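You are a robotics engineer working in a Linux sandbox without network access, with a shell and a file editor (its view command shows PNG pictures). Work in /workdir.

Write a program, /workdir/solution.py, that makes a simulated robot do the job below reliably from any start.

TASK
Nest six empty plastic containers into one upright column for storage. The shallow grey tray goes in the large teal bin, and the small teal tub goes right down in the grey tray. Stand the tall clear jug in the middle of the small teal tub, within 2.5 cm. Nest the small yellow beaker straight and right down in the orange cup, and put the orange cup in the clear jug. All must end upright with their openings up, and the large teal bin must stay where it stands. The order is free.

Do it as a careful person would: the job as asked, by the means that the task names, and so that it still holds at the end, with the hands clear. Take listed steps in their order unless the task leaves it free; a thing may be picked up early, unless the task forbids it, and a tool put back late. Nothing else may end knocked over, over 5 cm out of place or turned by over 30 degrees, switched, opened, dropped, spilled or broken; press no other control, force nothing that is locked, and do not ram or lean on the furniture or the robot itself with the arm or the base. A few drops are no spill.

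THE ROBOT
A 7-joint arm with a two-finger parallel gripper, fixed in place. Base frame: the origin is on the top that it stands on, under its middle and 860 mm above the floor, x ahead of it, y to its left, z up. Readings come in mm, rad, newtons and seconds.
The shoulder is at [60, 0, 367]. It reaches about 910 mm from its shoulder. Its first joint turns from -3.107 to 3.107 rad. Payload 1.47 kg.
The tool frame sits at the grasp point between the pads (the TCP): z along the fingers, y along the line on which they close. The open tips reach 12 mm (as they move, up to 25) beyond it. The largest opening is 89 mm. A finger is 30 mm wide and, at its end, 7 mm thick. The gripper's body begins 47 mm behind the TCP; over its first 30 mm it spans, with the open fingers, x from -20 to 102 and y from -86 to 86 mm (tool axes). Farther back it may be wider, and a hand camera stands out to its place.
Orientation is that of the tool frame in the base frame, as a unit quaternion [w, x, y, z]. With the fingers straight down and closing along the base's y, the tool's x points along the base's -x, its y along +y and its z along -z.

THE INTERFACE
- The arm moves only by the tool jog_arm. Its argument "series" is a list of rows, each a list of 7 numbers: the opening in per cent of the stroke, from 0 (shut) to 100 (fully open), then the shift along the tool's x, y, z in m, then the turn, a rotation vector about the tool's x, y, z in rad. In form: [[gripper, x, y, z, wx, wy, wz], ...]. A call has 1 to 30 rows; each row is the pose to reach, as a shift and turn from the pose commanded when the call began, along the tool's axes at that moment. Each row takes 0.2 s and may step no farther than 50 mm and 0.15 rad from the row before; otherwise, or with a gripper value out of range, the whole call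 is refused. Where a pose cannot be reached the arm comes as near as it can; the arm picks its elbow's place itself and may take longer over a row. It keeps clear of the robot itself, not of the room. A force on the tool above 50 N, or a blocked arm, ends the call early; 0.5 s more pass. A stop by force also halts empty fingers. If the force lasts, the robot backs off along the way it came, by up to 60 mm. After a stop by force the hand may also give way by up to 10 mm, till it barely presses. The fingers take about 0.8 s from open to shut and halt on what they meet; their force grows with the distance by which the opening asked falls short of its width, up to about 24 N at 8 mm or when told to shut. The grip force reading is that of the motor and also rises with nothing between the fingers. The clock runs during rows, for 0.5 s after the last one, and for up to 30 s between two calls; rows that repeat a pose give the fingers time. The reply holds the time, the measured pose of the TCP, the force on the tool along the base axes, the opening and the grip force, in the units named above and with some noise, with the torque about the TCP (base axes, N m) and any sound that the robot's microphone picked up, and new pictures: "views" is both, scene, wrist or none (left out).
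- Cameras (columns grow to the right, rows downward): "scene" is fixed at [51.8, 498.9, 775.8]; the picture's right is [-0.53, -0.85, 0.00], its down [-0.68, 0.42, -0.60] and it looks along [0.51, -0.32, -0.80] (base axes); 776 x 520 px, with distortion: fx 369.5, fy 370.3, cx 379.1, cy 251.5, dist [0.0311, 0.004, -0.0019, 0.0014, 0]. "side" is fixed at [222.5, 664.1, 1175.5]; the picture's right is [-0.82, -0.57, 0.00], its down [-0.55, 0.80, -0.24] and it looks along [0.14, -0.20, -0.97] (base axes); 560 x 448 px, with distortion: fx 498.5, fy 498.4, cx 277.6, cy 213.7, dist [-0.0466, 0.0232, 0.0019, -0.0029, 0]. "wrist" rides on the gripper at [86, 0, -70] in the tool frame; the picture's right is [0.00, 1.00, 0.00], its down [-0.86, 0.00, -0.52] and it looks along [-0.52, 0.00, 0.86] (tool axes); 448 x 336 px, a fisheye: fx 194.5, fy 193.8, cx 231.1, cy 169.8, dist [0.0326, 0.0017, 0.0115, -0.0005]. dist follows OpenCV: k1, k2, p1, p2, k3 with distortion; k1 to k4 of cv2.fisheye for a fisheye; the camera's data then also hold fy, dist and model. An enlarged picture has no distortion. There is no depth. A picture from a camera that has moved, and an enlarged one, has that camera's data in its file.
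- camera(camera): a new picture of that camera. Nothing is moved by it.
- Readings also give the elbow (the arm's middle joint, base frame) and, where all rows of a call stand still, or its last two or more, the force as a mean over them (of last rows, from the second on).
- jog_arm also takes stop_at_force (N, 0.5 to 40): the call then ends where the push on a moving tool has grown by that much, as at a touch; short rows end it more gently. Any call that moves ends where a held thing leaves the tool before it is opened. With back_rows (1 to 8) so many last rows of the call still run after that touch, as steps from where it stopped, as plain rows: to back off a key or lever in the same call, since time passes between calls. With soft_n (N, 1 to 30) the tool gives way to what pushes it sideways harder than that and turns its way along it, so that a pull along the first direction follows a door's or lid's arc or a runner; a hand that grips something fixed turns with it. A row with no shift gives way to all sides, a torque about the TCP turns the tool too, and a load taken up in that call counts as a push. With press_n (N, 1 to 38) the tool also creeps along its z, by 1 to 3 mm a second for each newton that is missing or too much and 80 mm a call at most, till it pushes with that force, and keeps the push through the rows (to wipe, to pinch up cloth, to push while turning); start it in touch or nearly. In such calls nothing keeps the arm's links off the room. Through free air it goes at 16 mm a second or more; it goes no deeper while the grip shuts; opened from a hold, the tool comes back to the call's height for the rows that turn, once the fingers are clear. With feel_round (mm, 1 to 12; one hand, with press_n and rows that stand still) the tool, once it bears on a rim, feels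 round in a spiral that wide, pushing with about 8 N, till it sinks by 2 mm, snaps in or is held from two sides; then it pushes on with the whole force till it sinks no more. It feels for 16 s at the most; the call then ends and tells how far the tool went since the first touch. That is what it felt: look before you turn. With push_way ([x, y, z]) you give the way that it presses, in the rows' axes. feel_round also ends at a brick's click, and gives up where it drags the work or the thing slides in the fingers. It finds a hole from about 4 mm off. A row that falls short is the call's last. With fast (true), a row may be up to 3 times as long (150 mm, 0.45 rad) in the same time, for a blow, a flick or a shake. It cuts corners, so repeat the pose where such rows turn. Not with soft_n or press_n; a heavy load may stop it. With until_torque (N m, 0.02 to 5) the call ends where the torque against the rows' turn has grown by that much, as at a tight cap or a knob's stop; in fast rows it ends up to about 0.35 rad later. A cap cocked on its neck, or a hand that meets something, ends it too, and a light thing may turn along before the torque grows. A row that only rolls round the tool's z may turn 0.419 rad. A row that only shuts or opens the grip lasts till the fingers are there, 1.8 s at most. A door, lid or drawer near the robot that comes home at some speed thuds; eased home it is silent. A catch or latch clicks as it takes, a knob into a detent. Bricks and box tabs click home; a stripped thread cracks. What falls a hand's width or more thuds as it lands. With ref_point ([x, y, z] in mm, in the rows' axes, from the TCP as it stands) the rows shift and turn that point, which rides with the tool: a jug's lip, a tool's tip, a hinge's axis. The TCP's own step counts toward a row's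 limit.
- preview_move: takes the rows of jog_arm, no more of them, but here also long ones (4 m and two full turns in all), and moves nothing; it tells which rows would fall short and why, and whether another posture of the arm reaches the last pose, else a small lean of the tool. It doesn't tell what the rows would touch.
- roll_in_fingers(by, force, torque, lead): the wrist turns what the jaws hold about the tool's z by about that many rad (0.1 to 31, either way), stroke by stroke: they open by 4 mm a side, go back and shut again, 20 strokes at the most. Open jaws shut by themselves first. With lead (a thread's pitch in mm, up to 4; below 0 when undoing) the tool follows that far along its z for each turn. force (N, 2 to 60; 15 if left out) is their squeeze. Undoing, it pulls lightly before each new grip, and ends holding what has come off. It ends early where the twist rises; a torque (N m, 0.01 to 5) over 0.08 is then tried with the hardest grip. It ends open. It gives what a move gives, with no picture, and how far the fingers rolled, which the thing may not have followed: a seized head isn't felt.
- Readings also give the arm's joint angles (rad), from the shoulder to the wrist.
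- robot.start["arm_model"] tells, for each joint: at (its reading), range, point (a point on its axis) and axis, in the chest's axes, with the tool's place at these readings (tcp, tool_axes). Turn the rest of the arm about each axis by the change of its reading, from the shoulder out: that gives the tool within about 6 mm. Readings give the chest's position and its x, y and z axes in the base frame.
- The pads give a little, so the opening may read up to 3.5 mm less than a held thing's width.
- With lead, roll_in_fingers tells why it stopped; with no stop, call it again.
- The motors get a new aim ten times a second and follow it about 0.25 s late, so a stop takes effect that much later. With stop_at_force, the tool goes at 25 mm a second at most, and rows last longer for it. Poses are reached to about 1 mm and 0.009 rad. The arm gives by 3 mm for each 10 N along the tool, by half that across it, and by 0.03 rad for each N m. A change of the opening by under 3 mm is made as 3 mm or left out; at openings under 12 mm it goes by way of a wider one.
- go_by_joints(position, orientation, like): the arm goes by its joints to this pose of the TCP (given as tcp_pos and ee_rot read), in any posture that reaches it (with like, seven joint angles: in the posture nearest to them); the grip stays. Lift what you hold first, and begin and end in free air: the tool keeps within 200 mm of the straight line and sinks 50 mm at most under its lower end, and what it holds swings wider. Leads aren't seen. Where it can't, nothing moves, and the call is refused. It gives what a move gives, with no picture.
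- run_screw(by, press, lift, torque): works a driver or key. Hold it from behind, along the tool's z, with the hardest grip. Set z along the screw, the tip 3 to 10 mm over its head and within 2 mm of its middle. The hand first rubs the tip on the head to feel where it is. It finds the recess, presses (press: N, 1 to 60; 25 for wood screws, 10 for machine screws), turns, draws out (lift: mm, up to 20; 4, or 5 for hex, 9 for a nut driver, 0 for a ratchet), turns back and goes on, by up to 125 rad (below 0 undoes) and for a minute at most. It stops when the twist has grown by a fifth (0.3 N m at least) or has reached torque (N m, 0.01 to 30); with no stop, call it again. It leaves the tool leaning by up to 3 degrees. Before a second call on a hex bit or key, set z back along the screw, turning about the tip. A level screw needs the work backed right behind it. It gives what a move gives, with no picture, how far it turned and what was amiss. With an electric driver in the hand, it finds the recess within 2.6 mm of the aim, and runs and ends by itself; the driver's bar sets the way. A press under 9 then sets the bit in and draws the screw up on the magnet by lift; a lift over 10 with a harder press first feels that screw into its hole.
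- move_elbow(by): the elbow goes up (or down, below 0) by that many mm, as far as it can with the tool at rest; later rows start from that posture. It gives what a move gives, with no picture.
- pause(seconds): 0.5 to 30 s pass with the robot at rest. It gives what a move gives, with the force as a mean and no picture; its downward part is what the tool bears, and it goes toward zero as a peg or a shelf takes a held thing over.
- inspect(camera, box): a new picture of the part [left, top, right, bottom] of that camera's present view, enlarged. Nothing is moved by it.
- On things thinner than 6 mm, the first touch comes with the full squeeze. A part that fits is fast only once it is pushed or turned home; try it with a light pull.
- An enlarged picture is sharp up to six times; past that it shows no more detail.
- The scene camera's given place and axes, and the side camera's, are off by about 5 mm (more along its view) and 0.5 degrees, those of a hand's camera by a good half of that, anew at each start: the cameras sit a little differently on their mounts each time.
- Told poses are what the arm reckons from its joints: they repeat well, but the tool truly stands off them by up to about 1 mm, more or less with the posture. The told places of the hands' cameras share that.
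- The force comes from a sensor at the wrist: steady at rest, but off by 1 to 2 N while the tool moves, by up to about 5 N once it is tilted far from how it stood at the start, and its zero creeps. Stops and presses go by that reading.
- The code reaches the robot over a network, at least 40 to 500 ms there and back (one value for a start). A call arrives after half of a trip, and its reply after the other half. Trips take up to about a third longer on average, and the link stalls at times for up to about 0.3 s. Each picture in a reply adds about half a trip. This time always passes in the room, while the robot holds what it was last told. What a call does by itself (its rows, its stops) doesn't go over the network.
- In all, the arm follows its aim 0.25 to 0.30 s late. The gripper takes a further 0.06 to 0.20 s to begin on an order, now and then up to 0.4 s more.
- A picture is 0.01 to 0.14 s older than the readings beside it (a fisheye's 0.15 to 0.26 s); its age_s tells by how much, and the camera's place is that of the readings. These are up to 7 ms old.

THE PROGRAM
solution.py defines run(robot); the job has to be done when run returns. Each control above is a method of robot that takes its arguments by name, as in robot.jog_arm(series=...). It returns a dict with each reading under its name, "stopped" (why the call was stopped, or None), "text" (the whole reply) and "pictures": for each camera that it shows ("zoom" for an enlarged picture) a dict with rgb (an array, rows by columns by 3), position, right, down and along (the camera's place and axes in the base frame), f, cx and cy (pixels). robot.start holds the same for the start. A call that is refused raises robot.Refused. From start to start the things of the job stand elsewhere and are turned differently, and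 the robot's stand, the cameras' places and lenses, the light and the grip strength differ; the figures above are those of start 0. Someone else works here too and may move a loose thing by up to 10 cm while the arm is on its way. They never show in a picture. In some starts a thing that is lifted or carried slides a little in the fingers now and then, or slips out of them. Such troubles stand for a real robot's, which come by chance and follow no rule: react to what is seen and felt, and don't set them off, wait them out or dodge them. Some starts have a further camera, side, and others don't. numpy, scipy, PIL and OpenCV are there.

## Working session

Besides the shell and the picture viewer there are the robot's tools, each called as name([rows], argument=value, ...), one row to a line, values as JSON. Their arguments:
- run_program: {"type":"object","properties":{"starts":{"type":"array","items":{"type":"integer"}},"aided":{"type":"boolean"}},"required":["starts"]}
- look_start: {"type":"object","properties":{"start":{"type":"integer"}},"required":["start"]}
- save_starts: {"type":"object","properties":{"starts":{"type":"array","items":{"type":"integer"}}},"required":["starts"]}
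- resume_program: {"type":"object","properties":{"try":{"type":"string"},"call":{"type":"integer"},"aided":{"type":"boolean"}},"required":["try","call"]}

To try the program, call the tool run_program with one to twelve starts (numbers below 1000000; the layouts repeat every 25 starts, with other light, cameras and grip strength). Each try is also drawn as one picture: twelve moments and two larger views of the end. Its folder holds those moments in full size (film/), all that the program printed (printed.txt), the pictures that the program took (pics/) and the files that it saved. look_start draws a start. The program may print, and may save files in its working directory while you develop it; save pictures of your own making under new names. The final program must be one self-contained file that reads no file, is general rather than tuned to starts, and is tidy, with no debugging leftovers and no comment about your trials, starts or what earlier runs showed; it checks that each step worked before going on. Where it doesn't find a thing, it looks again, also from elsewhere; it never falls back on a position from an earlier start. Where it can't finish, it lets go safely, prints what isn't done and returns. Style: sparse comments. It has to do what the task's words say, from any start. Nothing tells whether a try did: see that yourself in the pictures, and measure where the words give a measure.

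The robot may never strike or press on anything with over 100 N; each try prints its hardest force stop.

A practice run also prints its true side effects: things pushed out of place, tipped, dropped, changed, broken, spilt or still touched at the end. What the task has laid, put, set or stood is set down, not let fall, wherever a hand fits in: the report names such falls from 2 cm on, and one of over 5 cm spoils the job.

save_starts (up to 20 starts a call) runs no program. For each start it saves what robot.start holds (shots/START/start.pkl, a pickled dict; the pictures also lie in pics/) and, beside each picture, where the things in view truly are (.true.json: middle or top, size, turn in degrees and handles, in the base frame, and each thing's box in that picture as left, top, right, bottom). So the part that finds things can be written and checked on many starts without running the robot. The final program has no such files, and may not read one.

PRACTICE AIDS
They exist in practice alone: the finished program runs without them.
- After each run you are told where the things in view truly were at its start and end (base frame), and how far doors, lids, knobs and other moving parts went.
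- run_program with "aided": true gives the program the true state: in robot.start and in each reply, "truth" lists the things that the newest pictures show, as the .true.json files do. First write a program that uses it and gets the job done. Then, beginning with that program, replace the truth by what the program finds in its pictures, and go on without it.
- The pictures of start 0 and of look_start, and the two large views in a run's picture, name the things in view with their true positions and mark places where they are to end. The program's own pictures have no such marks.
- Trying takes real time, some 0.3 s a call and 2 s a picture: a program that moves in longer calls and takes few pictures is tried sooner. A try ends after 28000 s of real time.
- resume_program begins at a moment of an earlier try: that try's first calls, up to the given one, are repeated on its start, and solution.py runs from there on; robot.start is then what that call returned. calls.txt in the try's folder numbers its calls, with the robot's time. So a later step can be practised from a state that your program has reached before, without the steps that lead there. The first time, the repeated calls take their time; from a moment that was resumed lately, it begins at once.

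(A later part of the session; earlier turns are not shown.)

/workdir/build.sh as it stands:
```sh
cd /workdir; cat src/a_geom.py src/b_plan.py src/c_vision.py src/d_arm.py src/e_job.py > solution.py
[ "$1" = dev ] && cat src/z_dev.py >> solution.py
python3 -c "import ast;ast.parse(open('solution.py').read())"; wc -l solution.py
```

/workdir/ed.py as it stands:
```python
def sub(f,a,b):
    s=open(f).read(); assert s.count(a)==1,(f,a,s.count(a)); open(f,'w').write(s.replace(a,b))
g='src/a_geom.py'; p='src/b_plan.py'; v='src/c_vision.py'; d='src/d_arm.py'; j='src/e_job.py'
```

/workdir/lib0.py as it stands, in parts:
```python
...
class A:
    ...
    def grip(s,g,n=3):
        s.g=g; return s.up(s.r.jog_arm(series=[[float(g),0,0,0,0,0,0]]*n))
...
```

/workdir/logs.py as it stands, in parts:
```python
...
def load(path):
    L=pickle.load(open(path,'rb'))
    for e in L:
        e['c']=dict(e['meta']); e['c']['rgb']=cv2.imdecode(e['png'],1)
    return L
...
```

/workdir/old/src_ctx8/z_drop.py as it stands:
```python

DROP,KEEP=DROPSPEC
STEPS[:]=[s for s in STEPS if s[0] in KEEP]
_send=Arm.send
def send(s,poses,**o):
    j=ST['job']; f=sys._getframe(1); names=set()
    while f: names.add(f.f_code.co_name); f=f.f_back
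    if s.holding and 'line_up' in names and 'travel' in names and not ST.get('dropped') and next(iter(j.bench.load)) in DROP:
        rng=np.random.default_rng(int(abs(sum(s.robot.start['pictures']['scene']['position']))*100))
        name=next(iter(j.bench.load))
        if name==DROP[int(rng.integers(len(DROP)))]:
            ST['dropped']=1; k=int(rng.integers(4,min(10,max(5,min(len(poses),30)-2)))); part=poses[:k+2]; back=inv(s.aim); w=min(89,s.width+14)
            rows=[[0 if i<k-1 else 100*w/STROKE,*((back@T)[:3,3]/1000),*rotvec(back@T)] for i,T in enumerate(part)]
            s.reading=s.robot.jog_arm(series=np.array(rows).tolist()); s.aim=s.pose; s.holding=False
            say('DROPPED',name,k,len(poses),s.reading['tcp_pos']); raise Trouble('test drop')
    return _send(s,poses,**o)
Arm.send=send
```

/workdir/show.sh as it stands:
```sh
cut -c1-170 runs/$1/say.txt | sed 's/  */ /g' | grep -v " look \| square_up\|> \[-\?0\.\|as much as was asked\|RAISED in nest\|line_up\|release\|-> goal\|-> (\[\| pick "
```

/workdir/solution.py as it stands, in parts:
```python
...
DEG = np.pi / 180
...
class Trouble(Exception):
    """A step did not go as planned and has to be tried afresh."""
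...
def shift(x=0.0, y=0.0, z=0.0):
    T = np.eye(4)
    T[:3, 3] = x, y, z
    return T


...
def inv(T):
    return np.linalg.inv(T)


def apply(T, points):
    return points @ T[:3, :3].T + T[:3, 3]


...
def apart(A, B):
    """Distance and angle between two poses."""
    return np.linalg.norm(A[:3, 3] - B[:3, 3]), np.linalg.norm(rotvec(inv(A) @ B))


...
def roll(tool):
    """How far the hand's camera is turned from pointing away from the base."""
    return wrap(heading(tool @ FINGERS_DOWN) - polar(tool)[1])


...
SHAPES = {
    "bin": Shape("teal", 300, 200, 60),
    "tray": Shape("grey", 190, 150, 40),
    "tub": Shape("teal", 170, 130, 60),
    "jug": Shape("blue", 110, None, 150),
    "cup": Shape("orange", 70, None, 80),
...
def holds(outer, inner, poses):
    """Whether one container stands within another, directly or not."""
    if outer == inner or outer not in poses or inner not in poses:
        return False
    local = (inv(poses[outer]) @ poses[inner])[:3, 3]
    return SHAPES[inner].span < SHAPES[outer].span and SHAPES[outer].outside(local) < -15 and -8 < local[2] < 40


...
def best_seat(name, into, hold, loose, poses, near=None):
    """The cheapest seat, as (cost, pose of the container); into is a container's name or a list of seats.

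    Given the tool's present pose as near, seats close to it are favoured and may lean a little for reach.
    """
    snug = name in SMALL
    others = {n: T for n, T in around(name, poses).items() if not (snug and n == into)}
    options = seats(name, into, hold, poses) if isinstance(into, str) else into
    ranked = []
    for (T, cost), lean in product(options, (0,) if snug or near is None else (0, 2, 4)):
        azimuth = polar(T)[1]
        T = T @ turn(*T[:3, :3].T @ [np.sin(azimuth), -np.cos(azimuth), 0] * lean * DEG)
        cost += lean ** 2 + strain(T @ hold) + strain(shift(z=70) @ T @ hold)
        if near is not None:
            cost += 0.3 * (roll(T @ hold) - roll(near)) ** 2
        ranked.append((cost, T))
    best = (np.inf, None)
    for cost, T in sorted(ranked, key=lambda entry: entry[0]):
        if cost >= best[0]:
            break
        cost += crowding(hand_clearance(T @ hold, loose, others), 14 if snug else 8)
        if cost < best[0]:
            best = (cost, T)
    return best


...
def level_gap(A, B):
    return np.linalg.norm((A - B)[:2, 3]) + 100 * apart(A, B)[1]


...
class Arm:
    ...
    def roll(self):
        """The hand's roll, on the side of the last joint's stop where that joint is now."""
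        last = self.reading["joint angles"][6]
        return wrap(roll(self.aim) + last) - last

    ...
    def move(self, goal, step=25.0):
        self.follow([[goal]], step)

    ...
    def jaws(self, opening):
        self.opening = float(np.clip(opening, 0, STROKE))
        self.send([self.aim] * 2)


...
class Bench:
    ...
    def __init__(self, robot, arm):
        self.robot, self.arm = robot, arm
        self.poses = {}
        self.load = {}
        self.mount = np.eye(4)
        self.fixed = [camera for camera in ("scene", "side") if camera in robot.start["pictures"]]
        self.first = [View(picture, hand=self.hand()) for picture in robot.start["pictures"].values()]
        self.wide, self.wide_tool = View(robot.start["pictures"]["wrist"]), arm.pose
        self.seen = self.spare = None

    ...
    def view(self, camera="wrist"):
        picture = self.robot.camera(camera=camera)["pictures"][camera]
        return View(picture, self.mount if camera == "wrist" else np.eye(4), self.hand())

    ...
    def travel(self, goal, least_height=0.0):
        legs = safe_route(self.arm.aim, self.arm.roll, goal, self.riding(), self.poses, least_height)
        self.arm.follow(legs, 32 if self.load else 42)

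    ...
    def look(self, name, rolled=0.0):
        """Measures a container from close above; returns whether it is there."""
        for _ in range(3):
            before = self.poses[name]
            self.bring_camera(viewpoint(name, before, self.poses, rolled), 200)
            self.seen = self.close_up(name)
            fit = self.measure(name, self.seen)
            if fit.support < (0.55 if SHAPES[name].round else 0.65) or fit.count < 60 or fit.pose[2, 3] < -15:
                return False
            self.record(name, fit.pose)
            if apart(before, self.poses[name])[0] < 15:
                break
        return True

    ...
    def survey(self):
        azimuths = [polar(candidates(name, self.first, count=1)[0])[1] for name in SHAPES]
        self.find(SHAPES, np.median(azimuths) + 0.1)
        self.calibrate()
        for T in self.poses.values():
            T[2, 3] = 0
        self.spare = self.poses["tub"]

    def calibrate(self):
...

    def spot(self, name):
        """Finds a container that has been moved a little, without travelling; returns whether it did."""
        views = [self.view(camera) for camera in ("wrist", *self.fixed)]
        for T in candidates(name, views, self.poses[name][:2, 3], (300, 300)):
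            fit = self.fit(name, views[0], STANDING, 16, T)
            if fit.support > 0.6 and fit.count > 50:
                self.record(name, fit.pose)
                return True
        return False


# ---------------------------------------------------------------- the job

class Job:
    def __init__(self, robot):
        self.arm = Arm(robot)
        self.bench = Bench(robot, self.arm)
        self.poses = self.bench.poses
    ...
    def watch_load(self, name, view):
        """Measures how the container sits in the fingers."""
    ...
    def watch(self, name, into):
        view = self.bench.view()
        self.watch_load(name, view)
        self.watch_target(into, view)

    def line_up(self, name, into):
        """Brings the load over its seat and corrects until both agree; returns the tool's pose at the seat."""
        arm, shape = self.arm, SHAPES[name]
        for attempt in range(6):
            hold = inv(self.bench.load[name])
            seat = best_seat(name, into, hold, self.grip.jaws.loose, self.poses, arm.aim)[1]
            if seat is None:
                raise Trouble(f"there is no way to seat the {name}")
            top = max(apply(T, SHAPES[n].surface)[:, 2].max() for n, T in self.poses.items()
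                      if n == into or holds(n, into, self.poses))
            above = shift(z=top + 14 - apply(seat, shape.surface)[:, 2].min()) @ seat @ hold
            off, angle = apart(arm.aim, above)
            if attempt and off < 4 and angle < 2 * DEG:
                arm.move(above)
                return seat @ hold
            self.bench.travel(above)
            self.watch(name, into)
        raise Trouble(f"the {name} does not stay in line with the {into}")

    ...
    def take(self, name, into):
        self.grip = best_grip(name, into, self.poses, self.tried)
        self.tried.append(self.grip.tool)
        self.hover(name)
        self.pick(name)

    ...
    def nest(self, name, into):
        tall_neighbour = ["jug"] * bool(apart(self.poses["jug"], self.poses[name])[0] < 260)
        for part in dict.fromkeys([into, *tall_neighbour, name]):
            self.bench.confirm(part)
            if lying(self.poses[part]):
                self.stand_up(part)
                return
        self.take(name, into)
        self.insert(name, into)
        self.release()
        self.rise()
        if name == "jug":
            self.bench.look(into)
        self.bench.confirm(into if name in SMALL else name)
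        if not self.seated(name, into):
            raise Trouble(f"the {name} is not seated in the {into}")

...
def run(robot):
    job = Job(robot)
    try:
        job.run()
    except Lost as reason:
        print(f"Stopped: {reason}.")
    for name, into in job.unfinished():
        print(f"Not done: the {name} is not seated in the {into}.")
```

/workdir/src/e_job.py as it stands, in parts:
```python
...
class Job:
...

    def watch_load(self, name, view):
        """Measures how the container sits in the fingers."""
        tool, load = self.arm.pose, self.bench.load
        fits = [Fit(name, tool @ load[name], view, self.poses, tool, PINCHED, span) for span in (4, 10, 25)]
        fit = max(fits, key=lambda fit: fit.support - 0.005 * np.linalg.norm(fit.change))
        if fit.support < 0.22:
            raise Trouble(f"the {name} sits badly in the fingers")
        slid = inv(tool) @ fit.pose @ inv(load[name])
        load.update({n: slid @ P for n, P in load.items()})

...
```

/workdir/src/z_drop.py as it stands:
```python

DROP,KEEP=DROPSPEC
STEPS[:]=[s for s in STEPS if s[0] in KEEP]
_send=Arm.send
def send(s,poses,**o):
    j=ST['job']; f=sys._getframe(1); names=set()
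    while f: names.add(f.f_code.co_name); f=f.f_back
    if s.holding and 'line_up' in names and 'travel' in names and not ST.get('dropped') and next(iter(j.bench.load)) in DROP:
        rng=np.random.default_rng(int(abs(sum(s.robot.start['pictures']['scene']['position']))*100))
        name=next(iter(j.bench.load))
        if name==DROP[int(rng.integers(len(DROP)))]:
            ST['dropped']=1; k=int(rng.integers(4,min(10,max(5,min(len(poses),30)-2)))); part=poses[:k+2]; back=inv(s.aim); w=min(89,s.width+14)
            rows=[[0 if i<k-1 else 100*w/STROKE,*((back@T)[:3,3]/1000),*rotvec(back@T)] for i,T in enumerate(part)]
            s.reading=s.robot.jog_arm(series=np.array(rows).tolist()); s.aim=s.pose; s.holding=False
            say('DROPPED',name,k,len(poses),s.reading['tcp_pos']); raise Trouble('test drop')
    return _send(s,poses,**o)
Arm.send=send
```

View /workdir/v/a.png

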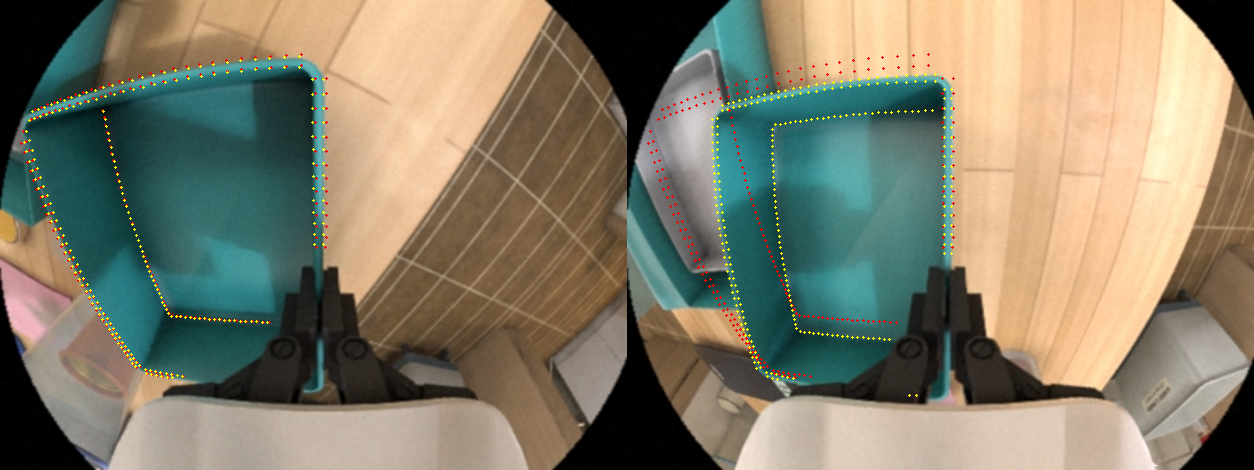

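```bash
cd /workdir; python3 - <<'E'
import glob,re,numpy as np,collections
N=collections.Counter()
for f in sorted(glob.glob('runs/0*/say.txt')):
    best={}
    for l in open(f):
        m=re.match(r'\s*(\d+)\s+fit #(\d+) watch_load (\w+) s([\d.]+) n\d+ \[([^\]]*)\]',l)
        if m:
            k=(int(m[2]),m[3]); c=np.array(m[5].split(),float); sc=float(m[4])-.005*np.linalg.norm(c)
            if k not in best or sc>best[k][0]: best[k]=(sc,c,m[1],m[4])
    last=None; n=0
    for (i,name),(sc,c,t,s) in best.items():
        n=n+1 if name==last else 0; last=name; N[name]+=n==0
        if n and (abs(c[2])>5 or abs(c[4])>8): print(f[5:-8],name,'watch',n,'s',s,'dx %.0f dz %.0f ry %.0f'%(c[0],c[2],c[4]))
print(N)
E
grep -h -B3 "left the tool" runs/0[12]*/say.txt runs/030*/say.txt | grep -o "watch_load [a-z]*\|left the tool.*" | uniq | cut -c1-20,62-120 | paste -sd' ' | sed 's/watch_load /\n/g' | head -30
```

```text
010_start0 tray watch 1 s 0.88 dx -2 dz 8 ry -12
015_start42 jug watch 1 s 0.47 dx 0 dz 8 ry 2
015_start43 tray watch 1 s 0.61 dx -5 dz 11 ry 31
015_start45 beaker watch 1 s 0.60 dx -0 dz -5 ry -0
019_start64 beaker watch 1 s 0.74 dx 1 dz -6 ry -0
019_start64 tray watch 1 s 0.84 dx 1 dz 2 ry -16
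019_start66 tub watch 1 s 0.83 dx -0 dz 6 ry 1
019_start70 tray watch 1 s 0.77 dx -2 dz 6 ry -8
023_start88 tray watch 1 s 0.74 dx 1 dz 1 ry -8
023_start88 tub watch 1 s 0.81 dx 1 dz 6 ry 1
023_start89 jug watch 1 s 0.47 dx -0 dz 12 ry 2
025_start233 tray watch 1 s 0.67 dx -0 dz 5 ry 2
025_start233 tub watch 1 s 0.41 dx 0 dz 22 ry 6
027_start253 beaker watch 3 s 0.67 dx -0 dz -13 ry 0
032_start1010 tray watch 1 s 0.86 dx 0 dz 2 ry -9
038_start301 beaker watch 1 s 0.53 dx -5 dz 6 ry -2
038_start301 beaker watch 2 s 0.52 dx 4 dz -6 ry 3
Counter({'beaker': 121, 'tray': 94, 'tub': 93, 'cup': 83, 'jug': 82})

beaker left the tool; the c2.1, 39.0, 182.6] [-0.1, 0.2, 0.0] 0.0  left the tool; the c6.3, -69.1, 96.8] [-0.1, 0.0, -0.3] 0.0  left the tool; the c.0, -72.7, 74.3] [0.4, 0.4, 5.0] 33.7  left the tool; the c.1, -76.1, 89.8] [0.7, -0.1, 0.0] 29.7  left the tool; the c9.2, 22.2, 143.0] [-2.3, 1.6, -0.5] 0.0  left the tool; the c8.0, 29.1, 133.6] [-2.1, 1.3, -0.3] 0.0  
tray left the tool; the c.4, -464.5, 138.0] [-0.4, -0.6, -0.3] 0.0  
tray left the tool; the c0.5, -504.2, 139.8] [0.3, -0.1, -0.1] 0.0  
tub left the tool; the c4.4, 483.4, 164.3] [0.4, 0.1, -0.7] 0.0  
beaker left the tool; the c6.5, -25.9, 195.0] [0.2, 0.0, -0.3] 14.1  
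tray left the tool; the c5.9, 611.5, 137.1] [-1.0, -0.3, 1.1] 0.0  
beaker left the tool; the c4.4, 50.6, 216.5] [0.1, -0.7, -0.3] 17.2  left the tool; the c9.7, -16.0, 80.6] [-1.5, -0.3, -0.7] 56.8  left the tool; the c3.5, -19.6, 195.3] [-1.8, -0.7, -0.3] 0.0  left the tool; the c7.8, 36.7, 186.1] [0.3, -0.1, 0.1] 0.0  left the tool; the c0.8, 482.9, 88.9] [0.0, -0.4, -0.2] 0.0  left the tool; the c1.2, -100.4, 63.2] [0.5, -0.2, -0.9] 48.5  left the tool; the c.1, 239.6, 83.8] [-0.4, 0.4, -0.3] 4.0  
beaker left the tool; the c2.7, 33.8, 209.8] [-0.2, -0.1, 0.4] 0.0  left the tool; the c0.9, 107.0, 173.7] [0.3, -0.4, -0.5] 0.0  left the tool; the c1.2, 158.1, 136.9] [0.7, -0.3, 1.1] 0.0 
```

```bash
cd /workdir && python3 - <<'E'
from ed import *
s=open(j).read()
a=s.index('    def line_up(self'); b=s.index('        for _ in range(3):\n            goal = self.line_up')
s=s[:a]+'''    def approach(self, name, into):
        """The tool's poses with the load in its seat, and just clear of the rims over it."""
        hold = inv(self.bench.load[name])
        seat = best_seat(name, into, hold, self.grip.jaws.loose, self.poses, self.arm.aim)[1]
        if seat is None:
            raise Trouble(f"there is no way to seat the {name}")
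        top = max(apply(T, SHAPES[n].surface)[:, 2].max() for n, T in self.poses.items()
                  if n == into or holds(n, into, self.poses))
        return seat @ hold, shift(z=top + 14 - apply(seat, SHAPES[name].surface)[:, 2].min()) @ seat @ hold

    def carry(self, name, into):
        """Takes the load over its seat, high enough to clear the rims even if it sags in the fingers on the way."""
        self.watch_load(name, self.bench.view())
        high = shift(z=SAG.get(name, 0)) @ self.approach(name, into)[1]
        self.bench.travel(high, high[2, 3])
        self.watch(name, into)

    def line_up(self, name, into):
        """Corrects until the load is just over its seat; returns the tool's pose at the seat."""
        for _ in range(6):
            goal, above = self.approach(name, into)
            off, angle = apart(self.arm.aim, above)
            if off < 4 and angle < 2 * DEG:
                self.arm.move(above)
                return goal
            self.bench.travel(above)
            self.watch(name, into)
        raise Trouble(f"the {name} does not stay in line with the {into}")

    def insert(self, name, into):
        arm = self.arm
'''+s[b:]
open(j,'w').write(s)
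sub(j,"        self.take(name, into)\n        self.insert(name, into)\n","        self.take(name, into)\n        self.carry(name, into)\n        self.insert(name, into)\n")
sub(j,"# ---------------------------------------------------------------- the job\n\n","# ---------------------------------------------------------------- the job\n\nSAG = {\"tray\": 42, \"tub\": 42, \"jug\": 25}\n\n\n")
sub(j,"self.seen = self.spare = None","self.seen = self.spare = self.home = None")
sub(j,'        self.spare = self.poses["tub"]\n','        self.spare, self.home = self.poses["tub"], self.poses["bin"]\n')
sub(j,'''    def spot(self, name):''','''    def bin_moved(self):
        if self.home is None:
            return False
        with suppress(Trouble, self.robot.Refused):
            self.look("bin")
        return np.linalg.norm((self.poses["bin"] - self.home)[:2, 3]) > 25

    def spot(self, name):''')
sub(j,'''        print(f"Not done: the {name} is not seated in the {into}.")''','''        print(f"Not done: the {name} is not seated in the {into}.")
    if job.bench.bin_moved():
        print("Not done: the bin has not stayed where it stood.")''')
E
sed -i "s/'line_up' in names and/'carry' in names and/" src/z_drop.py
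sh build.sh; awk 'length>120' solution.py; sh build.sh dev
```

```text
1396 solution.py
1464 solution.py
```

run_program(starts=[1020,43,233,1005,1010,1016], aided=true)

```text
start 1020: the program ran to its end; ended at 263 s after 145 calls; force stops 0; side effects: none; picture: runs/040_start1020/film.png
truly, at the start (base frame, mm): lotion tray middle [896.0, -64.0, 20.0], turned 121.0 degrees; room caddy middle [750.0, 200.0, 30.0], turned 180.0 degrees; capsule tub middle [642.0, -24.0, 30.0], turned -154.0 degrees; litre jug middle [470.0, 60.0, 75.0], turned 180.0 degrees; small beaker middle [251.0, 1.0, 35.0], turned -73.0 degrees; measuring cup middle [449.0, -51.0, 40.0], turned -75.0 degrees
truly, at the end (base frame, mm): lotion tray middle [737.0, 200.0, 24.0], turned -180.0 degrees; room caddy middle [750.0, 200.0, 30.0], turned 180.0 degrees; capsule tub middle [736.0, 199.0, 38.0], turned -180.0 degrees; litre jug middle [736.0, 197.0, 87.0], turned 165.0 degrees; small beaker middle [731.0, 186.0, 55.0], turned -121.0 degrees; measuring cup middle [731.0, 186.0, 56.0], turned -83.0 degrees
truly, parts that move: table scale tare button slides from 0 (shut) to 2 (open) mm: -0 at the start, -0 to -0 on the way, -0 at the end

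start 43: the program ran to its end; ended at 434 s after 222 calls; force stops 0; side effects: none; picture: runs/040_start43/film.png
truly, at the start (base frame, mm): lotion tray middle [901.0, -50.0, 20.0], turned -149.0 degrees; room caddy middle [700.0, 200.0, 30.0], turned 180.0 degrees; capsule tub middle [629.0, -65.0, 30.0], turned -2.0 degrees; litre jug middle [420.0, 60.0, 75.0], turned 180.0 degrees; small beaker middle [276.0, -19.0, 35.0], turned -7.0 degrees; measuring cup middle [402.0, -53.0, 40.0], turned -60.0 degrees
truly, at the end (base frame, mm): lotion tray middle [700.0, 197.0, 24.0], turned 180.0 degrees; room caddy middle [700.0, 200.0, 30.0], turned 180.0 degrees; capsule tub middle [699.0, 196.0, 38.0], turned -1.0 degrees; litre jug middle [700.0, 192.0, 87.0], turned -166.0 degrees; small beaker middle [709.0, 183.0, 55.0], turned -9.0 degrees; measuring cup middle [709.0, 183.0, 56.0], turned -18.0 degrees
truly, parts that move: table scale tare button slides from 0 (shut) to 2 (open) mm: -0 at the start, -0 to -0 on the way, -0 at the end
Trying again: the beaker is not below the fingers.
Trying again: the beaker does not stay in line with the cup.

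start 233: the program ran to its end; ended at 318 s after 183 calls; force stops 0; side effects: none; picture: runs/040_start233/film.png
truly, at the start (base frame, mm): lotion tray middle [649.0, 571.0, 20.0], turned 47.0 degrees; room caddy middle [431.0, 651.0, 30.0], turned -128.0 degrees; capsule tub middle [481.0, 424.0, 30.0], turned -135.0 degrees; litre jug middle [329.0, 353.0, 75.0], turned -129.0 degrees; small beaker middle [235.0, 184.0, 35.0], turned 162.0 degrees; measuring cup middle [431.0, 269.0, 40.0], turned 150.0 degrees; face cloth middle [78.0, 400.0, 3.0], its own corners [[66.0, 543.0, 3.0], [-62.0, 393.0, 3.0], [88.0, 263.0, 3.0], [217.0, 413.0, 3.0]], 100% lying open
truly, at the end (base frame, mm): lotion tray middle [393.0, 624.0, 24.0], turned 52.0 degrees; room caddy middle [431.0, 651.0, 30.0], turned -128.0 degrees; capsule tub middle [391.0, 625.0, 38.0], turned -128.0 degrees; litre jug middle [387.0, 626.0, 87.0], turned -88.0 degrees; small beaker middle [399.0, 622.0, 55.0], turned 133.0 degrees; measuring cup middle [399.0, 622.0, 56.0], turned -160.0 degrees
truly, parts that move: table scale tare button slides from 0 (shut) to 2 (open) mm: -0 at the start, -0 to -0 on the way, -0 at the end
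Trying again: the load slipped out of the fingers.

start 1005: the program ran to its end; ended at 297 s after 175 calls; force stops 0; side effects: none; picture: runs/040_start1005/film.png
truly, at the start (base frame, mm): lotion tray middle [636.0, 594.0, 20.0], turned -135.0 degrees; room caddy middle [465.0, 697.0, 30.0], turned 46.0 degrees; capsule tub middle [506.0, 418.0, 30.0], turned 107.0 degrees; litre jug middle [238.0, 316.0, 75.0], turned -135.0 degrees; small beaker middle [286.0, 190.0, 35.0], turned -24.0 degrees; measuring cup middle [389.0, 262.0, 40.0], turned -135.0 degrees
truly, at the end (base frame, mm): lotion tray middle [428.0, 676.0, 24.0], turned -134.0 degrees; room caddy middle [465.0, 697.0, 30.0], turned 46.0 degrees; capsule tub middle [428.0, 677.0, 38.0], turned -134.0 degrees; litre jug middle [426.0, 676.0, 87.0], turned -94.0 degrees; small beaker middle [419.0, 674.0, 55.0], turned -1.0 degrees; measuring cup middle [419.0, 674.0, 56.0], turned -95.0 degrees
truly, parts that move: table scale tare button slides from 0 (shut) to 2 (open) mm: -0 at the start, -0 to -0 on the way, -0 at the end
Trying again: the beaker is not below the fingers.

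start 1010: the program ran to its end; ended at 278 s after 146 calls; force stops 0; side effects: none; picture: runs/040_start1010/film.png
truly, at the start (base frame, mm): lotion tray middle [898.0, -63.0, 20.0], turned 122.0 degrees; room caddy middle [811.0, 191.0, 30.0], turned -172.0 degrees; capsule tub middle [571.0, -55.0, 30.0], turned -57.0 degrees; litre jug middle [358.0, 43.0, 75.0], turned -127.0 degrees; small beaker middle [219.0, -74.0, 35.0], turned 92.0 degrees; measuring cup middle [395.0, -126.0, 40.0], turned 179.0 degrees
truly, at the end (base frame, mm): lotion tray middle [797.0, 190.0, 24.0], turned -172.0 degrees; room caddy middle [811.0, 191.0, 30.0], turned -172.0 degrees; capsule tub middle [796.0, 189.0, 38.0], turned 8.0 degrees; litre jug middle [795.0, 188.0, 87.0], turned 179.0 degrees; small beaker middle [799.0, 200.0, 55.0], turned 61.0 degrees; measuring cup middle [799.0, 200.0, 56.0], turned 155.0 degrees
truly, parts that move: table scale tare button slides from 0 (shut) to 2 (open) mm: -0 at the start, -0 to -0 on the way, -0 at the end

start 1016: the program ran to its end; ended at 286 s after 144 calls; force stops 0; side effects: none; picture: runs/040_start1016/film.png
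truly, at the start (base frame, mm): lotion tray middle [559.0, -648.0, 20.0], turned -133.0 degrees; room caddy middle [641.0, -388.0, 30.0], turned -37.0 degrees; capsule tub middle [371.0, -484.0, 30.0], turned -37.0 degrees; litre jug middle [339.0, -255.0, 75.0], turned 135.0 degrees; small beaker middle [93.0, -198.0, 35.0], turned -128.0 degrees; measuring cup middle [236.0, -387.0, 40.0], turned 171.0 degrees
truly, at the end (base frame, mm): lotion tray middle [633.0, -367.0, 24.0], turned -37.0 degrees; room caddy middle [641.0, -388.0, 30.0], turned -37.0 degrees; capsule tub middle [633.0, -369.0, 38.0], turned -37.0 degrees; litre jug middle [633.0, -365.0, 87.0], turned 157.0 degrees; small beaker middle [634.0, -373.0, 55.0], turned -47.0 degrees; measuring cup middle [634.0, -373.0, 56.0], turned -120.0 degrees
truly, parts that move: table scale tare button slides from 0 (shut) to 2 (open) mm: -0 at the start, -0 to -0 on the way, -0 at the end; table brushes drawer slides from 0 (shut) to 352 (open) mm: 0 at the start, 0 to 0 on the way, 0 at the end; snaps drawer slides from 0 (shut) to 352 (open) mm: 0 at the start, 0 to 0 on the way, 0 at the end
```

```bash
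cd /workdir; for s in 1020 233; do echo == $s; sh show.sh 040_start$s | grep "watch_load tub\|left the" | awk '!seen[$3]++' | cut -c1-140; done; echo == 43; sh show.sh 040_start43 | grep "watch_\|RAISED in in\|grip cost\|stop\|shows" | awk '!seen[$3 $4]++' | cut -c1-140 | head -26; grep -h "bin_moved\|look bin" runs/040_start{1020,1005,1016}/say.txt | tail -3 | cut -c1-150
```

```text
== 1020
 197 fit #37 watch_load tub s0.73 n222 [ 0.6 0.1 0.4 0.6 -0.5 -0.1] [641.9 -23.5 54.3] y26 t0.5 TRUE [642.0, -23.0, 55.0] y-154 t0
 202 fit #38 watch_load tub s0.74 n222 [-0.3 -0.1 -0.5 0.2 0.1 0.4] [736. 199.5 147.3] y-0 t0.3 TRUE [736.0, 200.0, 147.0] y180 t1
 204 fit #39 watch_load tub s0.77 n222 [ 0.1 -0.1 0.6 0. 0.2 0.1] [736.9 199.6 103.7] y-0 t0.3 TRUE [736.0, 200.0, 104.0] y180 t1
== 233
 62 stop: stopped in row 12: the held thing left the tool; the commanded pose is now the measured on [379.7, 255.1, 191.7] [0.2, 0.1, 0.2] 0
 252 fit #53 watch_load tub s0.74 n240 [ 0.1 0.6 1.4 0.8 -0.5 -0.5] [481.5 424.6 54.7] y45 t0.4 TRUE [480.0, 424.0, 55.0] y-135 t0
 256 fit #54 watch_load tub s0.83 n239 [ 0.7 0.5 0.9 0.9 -0.3 -0.2] [394.4 626. 146.4] y53 t0.6 TRUE [393.0, 625.0, 146.0] y-128 t1
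 258 fit #55 watch_load tub s0.83 n237 [ 0. 0.1 0.3 0.4 0.2 -0.1] [393.1 625.7 103.5] y53 t0.3 TRUE [392.0, 625.0, 104.0] y-128 t1
== 43
 120 -> grip cost 6.9 roll -0 slant 21/21 wd 166 hold [ 7. 0. 79.]
 129 fit #32 watch_load beaker s0.80 n109 [ 1. -0.3 -0.8 0. -0.3 0.1] [194.3 38.1 61.7] y15 t0.4 TRUE [193.0, 37.0, 60.0] y-10 t0
 136 fit #33 watch_load beaker s0.69 n108 [-1. -0.2 1.5 -0.1 0.7 0.1] [401.9 -53.1 127.7] y-45 t1.4 TRUE [401.0, -52.0, 128.0] y-69 t0
 136 fit #33 watch_target cup s0.88 n129 [ 0.2 0.6 0. -0. 0. 0. ] [402.4 -52.6 40. ] y0 t0.0 TRUE [402.0, -53.0, 40.0] y-60 t0
 138 fit #34 watch_load beaker s0.78 n108 [ 0.9 -0.2 -1.2 -0. -0.3 0.1] [403.8 -52.6 129.3] y-30 t0.4 TRUE [402.0, -52.0, 129.0] y-54 t1
 138 fit #34 watch_target cup s0.88 n130 [-0.2 0.1 0. -0. -0. 0. ] [402.3 -52.5 40. ] y0 t0.0 TRUE [402.0, -53.0, 40.0] y-60 t0
 141 fit #35 watch_load beaker s0.73 n107 [-0.7 -0. 1. -0. 0.2 0. ] [402.2 -51.6 128.3] y-45 t0.5 TRUE [401.0, -51.0, 128.0] y-69 t1
 141 fit #35 watch_target cup s0.88 n131 [ 0.3 -0.2 0. -0. 0. 0. ] [402.5 -52.7 40. ] y0 t0.0 TRUE [402.0, -53.0, 40.0] y-60 t0
 144 fit #36 watch_load beaker s0.78 n108 [ 0.8 0.1 -0.9 -0.1 -0.2 -0. ] [403.2 -52.7 129.4] y-30 t0.4 TRUE [401.0, -52.0, 129.0] y-54 t1
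 144 fit #36 watch_target cup s0.88 n130 [-0.2 -0.1 0. -0. -0. 0. ] [402.3 -52.8 40.1] y0 t0.0 TRUE [402.0, -53.0, 40.0] y-60 t0
 146 fit #37 watch_load beaker s0.70 n113 [-0.7 -0.2 1. 0.1 0.2 0.1] [401.6 -52.1 128.8] y-45 t0.3 TRUE [400.0, -51.0, 129.0] y-69 t1
 146 fit #37 watch_target cup s0.90 n131 [ 0.4 0.1 0. -0. 0. 0. ] [402.7 -52.8 40.1] y0 t0.0 TRUE [402.0, -53.0, 40.0] y-60 t0
 149 fit #38 watch_load beaker s0.78 n107 [ 0.7 -0.1 -1.3 -0. -0.2 0.1] [403.4 -53.3 130. ] y-30 t0.6 TRUE [401.0, -53.0, 129.0] y-54 t1
 149 fit #38 watch_target cup s0.88 n129 [-0.5 0.1 0. -0. -0. 0. ] [402.2 -52.6 40.2] y0 t0.0 TRUE [402.0, -53.0, 40.0] y-60 t0
 152 fit #39 watch_load beaker s0.73 n109 [-0.4 -0. 0.9 0. 0.3 -0. ] [401.9 -51.8 128.7] y-45 t0.3 TRUE [400.0, -51.0, 128.0] y-69 t1
 152 fit #39 watch_target cup s0.88 n132 [ 0.5 -0.2 0. -0. 0. -0. ] [402.8 -52.8 40.2] y0 t0.0 TRUE [402.0, -53.0, 40.0] y-60 t0
 215 fit #50 watch_load beaker s0.77 n105 [ 0.8 -0.4 -1.2 -0. -0. 0.2] [195.8 38. 60.7] y-16 t0.2 TRUE [194.0, 38.0, 60.0] y-13 t0
 221 fit #51 watch_load beaker s0.75 n103 [ 0.1 -0.3 -0.4 0. 0.2 0.1] [402.6 -53.3 128.5] y-45 t0.4 TRUE [401.0, -52.0, 128.0] y-42 t0
 221 fit #51 watch_target cup s0.86 n128 [ 0.5 0.6 0.1 -0. -0. 0. ] [402.6 -52.5 39.8] y0 t0.0 TRUE [402.0, -53.0, 40.0] y-60 t0
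 237 fit #52 shows beaker s0.95 n75 [ 0. 0.5 -0.6 0. -0. 0. ] [400.9 -52.3 37.3] y-45 t0.0 TRUE [401.0, -52.0, 39.0] y-46 t0
 242 fit #54 shows beaker s0.95 n75 [0. 0. 0. 0. 0. 0.] [400.8 -52.3 37.3] y-45 t0.0 TRUE [401.0, -52.0, 39.0] y-46 t0
 258 fit #56 watch_load cup s0.76 n126 [ 0.4 -0.5 -0.2 -0.1 0. 0. ] [402.4 -51.8 64.8] y-15 t0.3 TRUE [402.0, -52.0, 64.0] y-60 t0
 264 fit #57 watch_load cup s0.87 n124 [-0.1 0.1 -0.5 -0.3 -0.1 0. ] [419.9 61.1 209.2] y-0 t12.5 TRUE [419.0, 61.0, 209.0] y-45 t12
 264 fit #57 watch_target jug s0.97 n170 [ 0. 0.6 -0. 0. 0. -0. ] [420.1 60.2 75. ] y-0 t0.0 TRUE [420.0, 60.0, 75.0] y180 t0
 283 fit #58 shows cup s0.97 n136 [ 4.9 -14.5 -1.7 0. 0. 0. ] [425. 47.8 42.3] y0 t0.0 TRUE [425.0, 48.0, 44.0] y-33 t0
 308 fit #62 watch_load tray s0.46 n202 [-0.5 0. -1.9 1.8 -0.1 -1.5] [899. -49.5 61. ] y32 t8.8 TRUE [900.0, -51.0, 60.0] y-149 t9
  18   fit #4 look bin s0.99 n396 [-4.4  1.1  6.2  0.   0.  -2.4] [ 642.  -393.5   36.2] y143 t0.0  TRUE [641.0, -388.0, 30.0] y-37 t0
 144   fit #26 look bin s0.98 n396 [ 2.1 -1.6  0.7  0.   0.  -0. ] [ 641.2 -391.    30.7] y143 t0.0  TRUE [641.0, -388.0, 30.0] y-37 t0
 286   fit #49 look bin s0.97 n368 [-0.1 -0.  -0.2 -0.   0.  -0. ] [ 641.3 -391.    30.5] y143 t0.0  TRUE [641.0, -388.0, 30.0] y-37 t0
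```

```bash
cd /workdir && python3 - <<'E'
from ed import *
sub(p,"            cost += 0.3 * (roll(T @ hold) - roll(near)) ** 2\n","            cost += 0.3 * (roll(T @ hold) - roll(near)) ** 2 + min(2, level_gap(T @ hold, near) / 5)\n")
E
sh build.sh; awk 'length>120' solution.py; grep -n "DROP\|truth\|say(" solution.py; md5sum solution.py
```

```text
1396 solution.py
24e726407ea6bcf1766883d7580ba3c5  solution.py
```

run_program(starts=[1024,1025,1026,1027,1028,1029,1030,1031,1032,1033,1034,1035])

```text
start 1024: the program ran to its end; ended at 260 s after 144 calls; force stops 0; side effects: none; picture: runs/041_start1024/film.png
truly, at the start (base frame, mm): lotion tray middle [923.0, -37.0, 20.0], turned 53.0 degrees; room caddy middle [750.0, 200.0, 30.0], turned 180.0 degrees; capsule tub middle [637.0, -75.0, 30.0], turned 83.0 degrees; litre jug middle [470.0, 60.0, 75.0], turned 180.0 degrees; small beaker middle [305.0, -7.0, 35.0], turned 151.0 degrees; measuring cup middle [491.0, -102.0, 40.0], turned -5.0 degrees
truly, at the end (base frame, mm): lotion tray middle [737.0, 198.0, 24.0], turned 0.0 degrees; room caddy middle [750.0, 200.0, 30.0], turned 180.0 degrees; capsule tub middle [739.0, 196.0, 38.0], turned 180.0 degrees; litre jug middle [739.0, 195.0, 87.0], turned 180.0 degrees; small beaker middle [739.0, 194.0, 55.0], turned 159.0 degrees; measuring cup middle [739.0, 194.0, 56.0], turned 15.0 degrees
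truly, parts that move: table scale tare button slides from 0 (shut) to 2 (open) mm: -0 at the start, -0 to -0 on the way, -0 at the end

start 1025: the program ran to its end; ended at 272 s after 145 calls; force stops 0; side effects: none; picture: runs/041_start1025/film.png
truly, at the start (base frame, mm): lotion tray middle [652.0, 571.0, 20.0], turned 119.0 degrees; room caddy middle [389.0, 672.0, 30.0], turned -135.0 degrees; capsule tub middle [481.0, 424.0, 30.0], turned -135.0 degrees; litre jug middle [315.0, 339.0, 75.0], turned -121.0 degrees; small beaker middle [240.0, 127.0, 35.0], turned -84.0 degrees; measuring cup middle [384.0, 227.0, 40.0], turned -20.0 degrees
truly, at the end (base frame, mm): lotion tray middle [377.0, 654.0, 24.0], turned 45.0 degrees; room caddy middle [389.0, 672.0, 30.0], turned -135.0 degrees; capsule tub middle [377.0, 655.0, 38.0], turned 45.0 degrees; litre jug middle [373.0, 656.0, 87.0], turned -75.0 degrees; small beaker middle [377.0, 656.0, 55.0], turned -49.0 degrees; measuring cup middle [377.0, 655.0, 56.0], turned 43.0 degrees
truly, parts that move: table scale tare button slides from 0 (shut) to 2 (open) mm: -0 at the start, -0 to -0 on the way, -0 at the end

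start 1026: the program ran to its end; ended at 299 s after 144 calls; force stops 0; side effects: none; picture: runs/041_start1026/film.png
truly, at the start (base frame, mm): lotion tray middle [879.0, -53.0, 20.0], turned -164.0 degrees; room caddy middle [700.0, 200.0, 30.0], turned -180.0 degrees; capsule tub middle [638.0, -20.0, 30.0], turned 78.0 degrees; litre jug middle [420.0, 60.0, 75.0], turned -180.0 degrees; small beaker middle [267.0, -46.0, 35.0], turned 15.0 degrees; measuring cup middle [440.0, -104.0, 40.0], turned 114.0 degrees
truly, at the end (base frame, mm): lotion tray middle [701.0, 202.0, 24.0], turned -180.0 degrees; room caddy middle [700.0, 200.0, 30.0], turned 180.0 degrees; capsule tub middle [702.0, 204.0, 38.0], turned 0.0 degrees; litre jug middle [701.0, 208.0, 87.0], turned -168.0 degrees; small beaker middle [699.0, 214.0, 55.0], turned 57.0 degrees; measuring cup middle [699.0, 213.0, 56.0], turned 157.0 degrees
truly, parts that move: table scale tare button slides from 0 (shut) to 2 (open) mm: -0 at the start, -0 to -0 on the way, -0 at the end

start 1027: the program ran to its end; ended at 284 s after 144 calls; force stops 0; side effects: none; picture: runs/041_start1027/film.png
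truly, at the start (base frame, mm): lotion tray middle [647.0, 554.0, 20.0], turned -140.0 degrees; room caddy middle [353.0, 636.0, 30.0], turned -135.0 degrees; capsule tub middle [486.0, 400.0, 30.0], turned -144.0 degrees; litre jug middle [257.0, 392.0, 75.0], turned 46.0 degrees; small beaker middle [224.0, 277.0, 35.0], turned 57.0 degrees; measuring cup middle [370.0, 266.0, 40.0], turned 52.0 degrees
truly, at the end (base frame, mm): lotion tray middle [324.0, 624.0, 24.0], turned -135.0 degrees; room caddy middle [353.0, 636.0, 30.0], turned -135.0 degrees; capsule tub middle [324.0, 624.0, 38.0], turned -136.0 degrees; litre jug middle [327.0, 623.0, 87.0], turned 46.0 degrees; small beaker middle [339.0, 618.0, 55.0], turned 89.0 degrees; measuring cup middle [339.0, 618.0, 56.0], turned 88.0 degrees
truly, parts that move: table scale tare button slides from 0 (shut) to 2 (open) mm: -0 at the start, -0 to -0 on the way, -0 at the end

start 1028: the program ran to its end; ended at 269 s after 145 calls; force stops 0; side effects: none; picture: runs/041_start1028/film.png
truly, at the start (base frame, mm): lotion tray middle [901.0, -83.0, 20.0], turned 11.0 degrees; room caddy middle [797.0, 201.0, 30.0], turned -176.0 degrees; capsule tub middle [638.0, -14.0, 30.0], turned -1.0 degrees; litre jug middle [429.0, 25.0, 75.0], turned -16.0 degrees; small beaker middle [268.0, -11.0, 35.0], turned 131.0 degrees; measuring cup middle [372.0, -117.0, 40.0], turned 121.0 degrees; face cloth middle [288.0, 227.0, 3.0], its own corners [[381.0, 337.0, 3.0], [184.0, 322.0, 3.0], [198.0, 124.0, 3.0], [395.0, 139.0, 3.0]], 100% lying open; open wax tin middle [480.0, 230.0, 7.0], turned 180.0 degrees
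truly, at the end (base frame, mm): lotion tray middle [786.0, 198.0, 24.0], turned 4.0 degrees; room caddy middle [797.0, 201.0, 30.0], turned -176.0 degrees; capsule tub middle [788.0, 198.0, 38.0], turned -176.0 degrees; litre jug middle [788.0, 195.0, 87.0], turned -55.0 degrees; small beaker middle [782.0, 190.0, 55.0], turned 109.0 degrees; measuring cup middle [782.0, 190.0, 56.0], turned 103.0 degrees
truly, parts that move: table scale tare button slides from 0 (shut) to 2 (open) mm: -0 at the start, -0 to -0 on the way, -0 at the end

start 1029: the program ran to its end; ended at 309 s after 146 calls; force stops 0; side effects: none; picture: runs/041_start1029/film.png
truly, at the start (base frame, mm): lotion tray middle [676.0, 566.0, 20.0], turned -121.0 degrees; room caddy middle [416.0, 658.0, 30.0], turned 44.0 degrees; capsule tub middle [515.0, 412.0, 30.0], turned 119.0 degrees; litre jug middle [320.0, 344.0, 75.0], turned 103.0 degrees; small beaker middle [288.0, 166.0, 35.0], turned 72.0 degrees; measuring cup middle [428.0, 267.0, 40.0], turned -131.0 degrees
truly, at the end (base frame, mm): lotion tray middle [407.0, 648.0, 24.0], turned -136.0 degrees; room caddy middle [416.0, 658.0, 30.0], turned 44.0 degrees; capsule tub middle [407.0, 647.0, 38.0], turned -136.0 degrees; litre jug middle [409.0, 646.0, 87.0], turned 74.0 degrees; small beaker middle [412.0, 640.0, 55.0], turned 43.0 degrees; measuring cup middle [412.0, 640.0, 56.0], turned -140.0 degrees
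truly, parts that move: table scale tare button slides from 0 (shut) to 2 (open) mm: -0 at the start, -0 to -0 on the way, -0 at the end

start 1030: the program ran to its end; ended at 371 s after 170 calls; force stops 0; side effects: none; picture: runs/041_start1030/film.png
truly, at the start (base frame, mm): lotion tray middle [636.0, 594.0, 20.0], turned -135.0 degrees; room caddy middle [465.0, 697.0, 30.0], turned 46.0 degrees; capsule tub middle [506.0, 418.0, 30.0], turned 107.0 degrees; litre jug middle [238.0, 316.0, 75.0], turned -135.0 degrees; small beaker middle [286.0, 190.0, 35.0], turned -24.0 degrees; measuring cup middle [389.0, 262.0, 40.0], turned -135.0 degrees
truly, at the end (base frame, mm): lotion tray middle [428.0, 675.0, 24.0], turned -134.0 degrees; room caddy middle [465.0, 697.0, 30.0], turned 46.0 degrees; capsule tub middle [428.0, 676.0, 38.0], turned -134.0 degrees; litre jug middle [426.0, 675.0, 87.0], turned -107.0 degrees; small beaker middle [419.0, 674.0, 55.0], turned 6.0 degrees; measuring cup middle [419.0, 674.0, 56.0], turned -90.0 degrees
truly, parts that move: table scale tare button slides from 0 (shut) to 2 (open) mm: -0 at the start, -0 to -0 on the way, -0 at the end
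Trying again: the tub is not below the fingers.

start 1031: the program ran to its end; ended at 270 s after 144 calls; force stops 0; side effects: none; picture: runs/041_start1031/film.png
truly, at the start (base frame, mm): lotion tray middle [907.0, -74.0, 20.0], turned 81.0 degrees; room caddy middle [764.0, 193.0, 30.0], turned 7.0 degrees; capsule tub middle [591.0, -75.0, 30.0], turned -73.0 degrees; litre jug middle [374.0, 28.0, 75.0], turned 98.0 degrees; small beaker middle [187.0, -28.0, 35.0], turned -16.0 degrees; measuring cup middle [289.0, -100.0, 40.0], turned -178.0 degrees
truly, at the end (base frame, mm): lotion tray middle [720.0, 199.0, 24.0], turned -173.0 degrees; room caddy middle [764.0, 193.0, 30.0], turned 7.0 degrees; capsule tub middle [720.0, 198.0, 38.0], turned 7.0 degrees; litre jug middle [718.0, 201.0, 87.0], turned 120.0 degrees; small beaker middle [723.0, 195.0, 55.0], turned 24.0 degrees; measuring cup middle [723.0, 195.0, 56.0], turned -123.0 degrees
truly, parts that move: table scale tare button slides from 0 (shut) to 2 (open) mm: -0 at the start, -0 to -0 on the way, -0 at the end

start 1032: the program ran to its end; ended at 248 s after 144 calls; force stops 0; side effects: none; picture: runs/041_start1032/film.png
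truly, at the start (base frame, mm): lotion tray middle [587.0, -655.0, 20.0], turned -43.0 degrees; room caddy middle [636.0, -354.0, 30.0], turned 135.0 degrees; capsule tub middle [421.0, -484.0, 30.0], turned 25.0 degrees; litre jug middle [271.0, -214.0, 75.0], turned 173.0 degrees; small beaker middle [113.0, -180.0, 35.0], turned 175.0 degrees; measuring cup middle [156.0, -303.0, 40.0], turned 111.0 degrees
truly, at the end (base frame, mm): lotion tray middle [636.0, -356.0, 24.0], turned -45.0 degrees; room caddy middle [636.0, -354.0, 30.0], turned 135.0 degrees; capsule tub middle [635.0, -355.0, 38.0], turned -46.0 degrees; litre jug middle [634.0, -357.0, 87.0], turned -174.0 degrees; small beaker middle [628.0, -367.0, 55.0], turned -134.0 degrees; measuring cup middle [628.0, -367.0, 56.0], turned 153.0 degrees
truly, parts that move: table scale tare button slides from 0 (shut) to 2 (open) mm: -0 at the start, -0 to -0 on the way, -0 at the end

start 1033: the program ran to its end; ended at 345 s after 172 calls; force stops 0; side effects: none; picture: runs/041_start1033/film.png
truly, at the start (base frame, mm): lotion tray middle [649.0, 571.0, 20.0], turned 47.0 degrees; room caddy middle [431.0, 651.0, 30.0], turned -128.0 degrees; capsule tub middle [481.0, 424.0, 30.0], turned -135.0 degrees; litre jug middle [329.0, 353.0, 75.0], turned -129.0 degrees; small beaker middle [235.0, 184.0, 35.0], turned 162.0 degrees; measuring cup middle [431.0, 269.0, 40.0], turned 150.0 degrees
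truly, at the end (base frame, mm): lotion tray middle [395.0, 624.0, 24.0], turned 52.0 degrees; room caddy middle [431.0, 651.0, 30.0], turned -128.0 degrees; capsule tub middle [395.0, 623.0, 38.0], turned -128.0 degrees; litre jug middle [389.0, 624.0, 87.0], turned -92.0 degrees; small beaker middle [397.0, 620.0, 55.0], turned -178.0 degrees; measuring cup middle [396.0, 620.0, 56.0], turned -157.0 degrees
truly, parts that move: table scale tare button slides from 0 (shut) to 2 (open) mm: -0 at the start, -0 to -0 on the way, -0 at the end
Trying again: the tub is not below the fingers.

start 1034: the program ran to its end; ended at 257 s after 144 calls; force stops 0; side effects: none; picture: runs/041_start1034/film.png
truly, at the start (base frame, mm): lotion tray middle [915.0, -47.0, 20.0], turned -54.0 degrees; room caddy middle [750.0, 200.0, 30.0], turned 180.0 degrees; capsule tub middle [650.0, -68.0, 30.0], turned -38.0 degrees; litre jug middle [470.0, 60.0, 75.0], turned 180.0 degrees; small beaker middle [274.0, -26.0, 35.0], turned 5.0 degrees; measuring cup middle [476.0, -114.0, 40.0], turned -80.0 degrees; face cloth middle [338.0, 227.0, 3.0], its own corners [[431.0, 337.0, 3.0], [234.0, 322.0, 3.0], [248.0, 124.0, 3.0], [445.0, 139.0, 3.0]], 100% lying open; open wax tin middle [530.0, 230.0, 7.0], turned 180.0 degrees; table scale tare button middle [435.0, 434.0, 19.0], slid to -0.0 (shut 0.0, open 2.0)
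truly, at the end (base frame, mm): lotion tray middle [743.0, 200.0, 24.0], turned 0.0 degrees; room caddy middle [750.0, 200.0, 30.0], turned 180.0 degrees; capsule tub middle [744.0, 200.0, 38.0], turned 0.0 degrees; litre jug middle [742.0, 203.0, 87.0], turned -151.0 degrees; small beaker middle [738.0, 215.0, 55.0], turned 30.0 degrees; measuring cup middle [738.0, 214.0, 56.0], turned -39.0 degrees
truly, parts that move: table scale tare button slides from 0 (shut) to 2 (open) mm: -0 at the start, -0 to -0 on the way, -0 at the end

start 1035: the program ran to its end; ended at 377 s after 190 calls; force stops 0; side effects: none; picture: runs/041_start1035/film.png
truly, at the start (base frame, mm): lotion tray middle [898.0, -63.0, 20.0], turned 122.0 degrees; room caddy middle [811.0, 191.0, 30.0], turned -172.0 degrees; capsule tub middle [571.0, -55.0, 30.0], turned -58.0 degrees; litre jug middle [358.0, 43.0, 75.0], turned -127.0 degrees; small beaker middle [219.0, -74.0, 35.0], turned 92.0 degrees; measuring cup middle [395.0, -126.0, 40.0], turned 179.0 degrees; face cloth middle [288.0, 227.0, 3.0], its own corners [[381.0, 337.0, 3.0], [184.0, 322.0, 3.0], [198.0, 124.0, 3.0], [395.0, 139.0, 3.0]], 100% lying open; open wax tin middle [480.0, 230.0, 7.0], turned 180.0 degrees
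truly, at the end (base frame, mm): lotion tray middle [806.0, 189.0, 24.0], turned -172.0 degrees; room caddy middle [811.0, 191.0, 30.0], turned -172.0 degrees; capsule tub middle [807.0, 189.0, 38.0], turned 8.0 degrees; litre jug middle [807.0, 191.0, 87.0], turned -77.0 degrees; small beaker middle [797.0, 198.0, 55.0], turned 172.0 degrees; measuring cup middle [797.0, 198.0, 56.0], turned -99.0 degrees
truly, parts that move: table scale tare button slides from 0 (shut) to 2 (open) mm: -0 at the start, -0 to -0 on the way, -0 at the end
Trying again: the tray does not go down into the bin.
```

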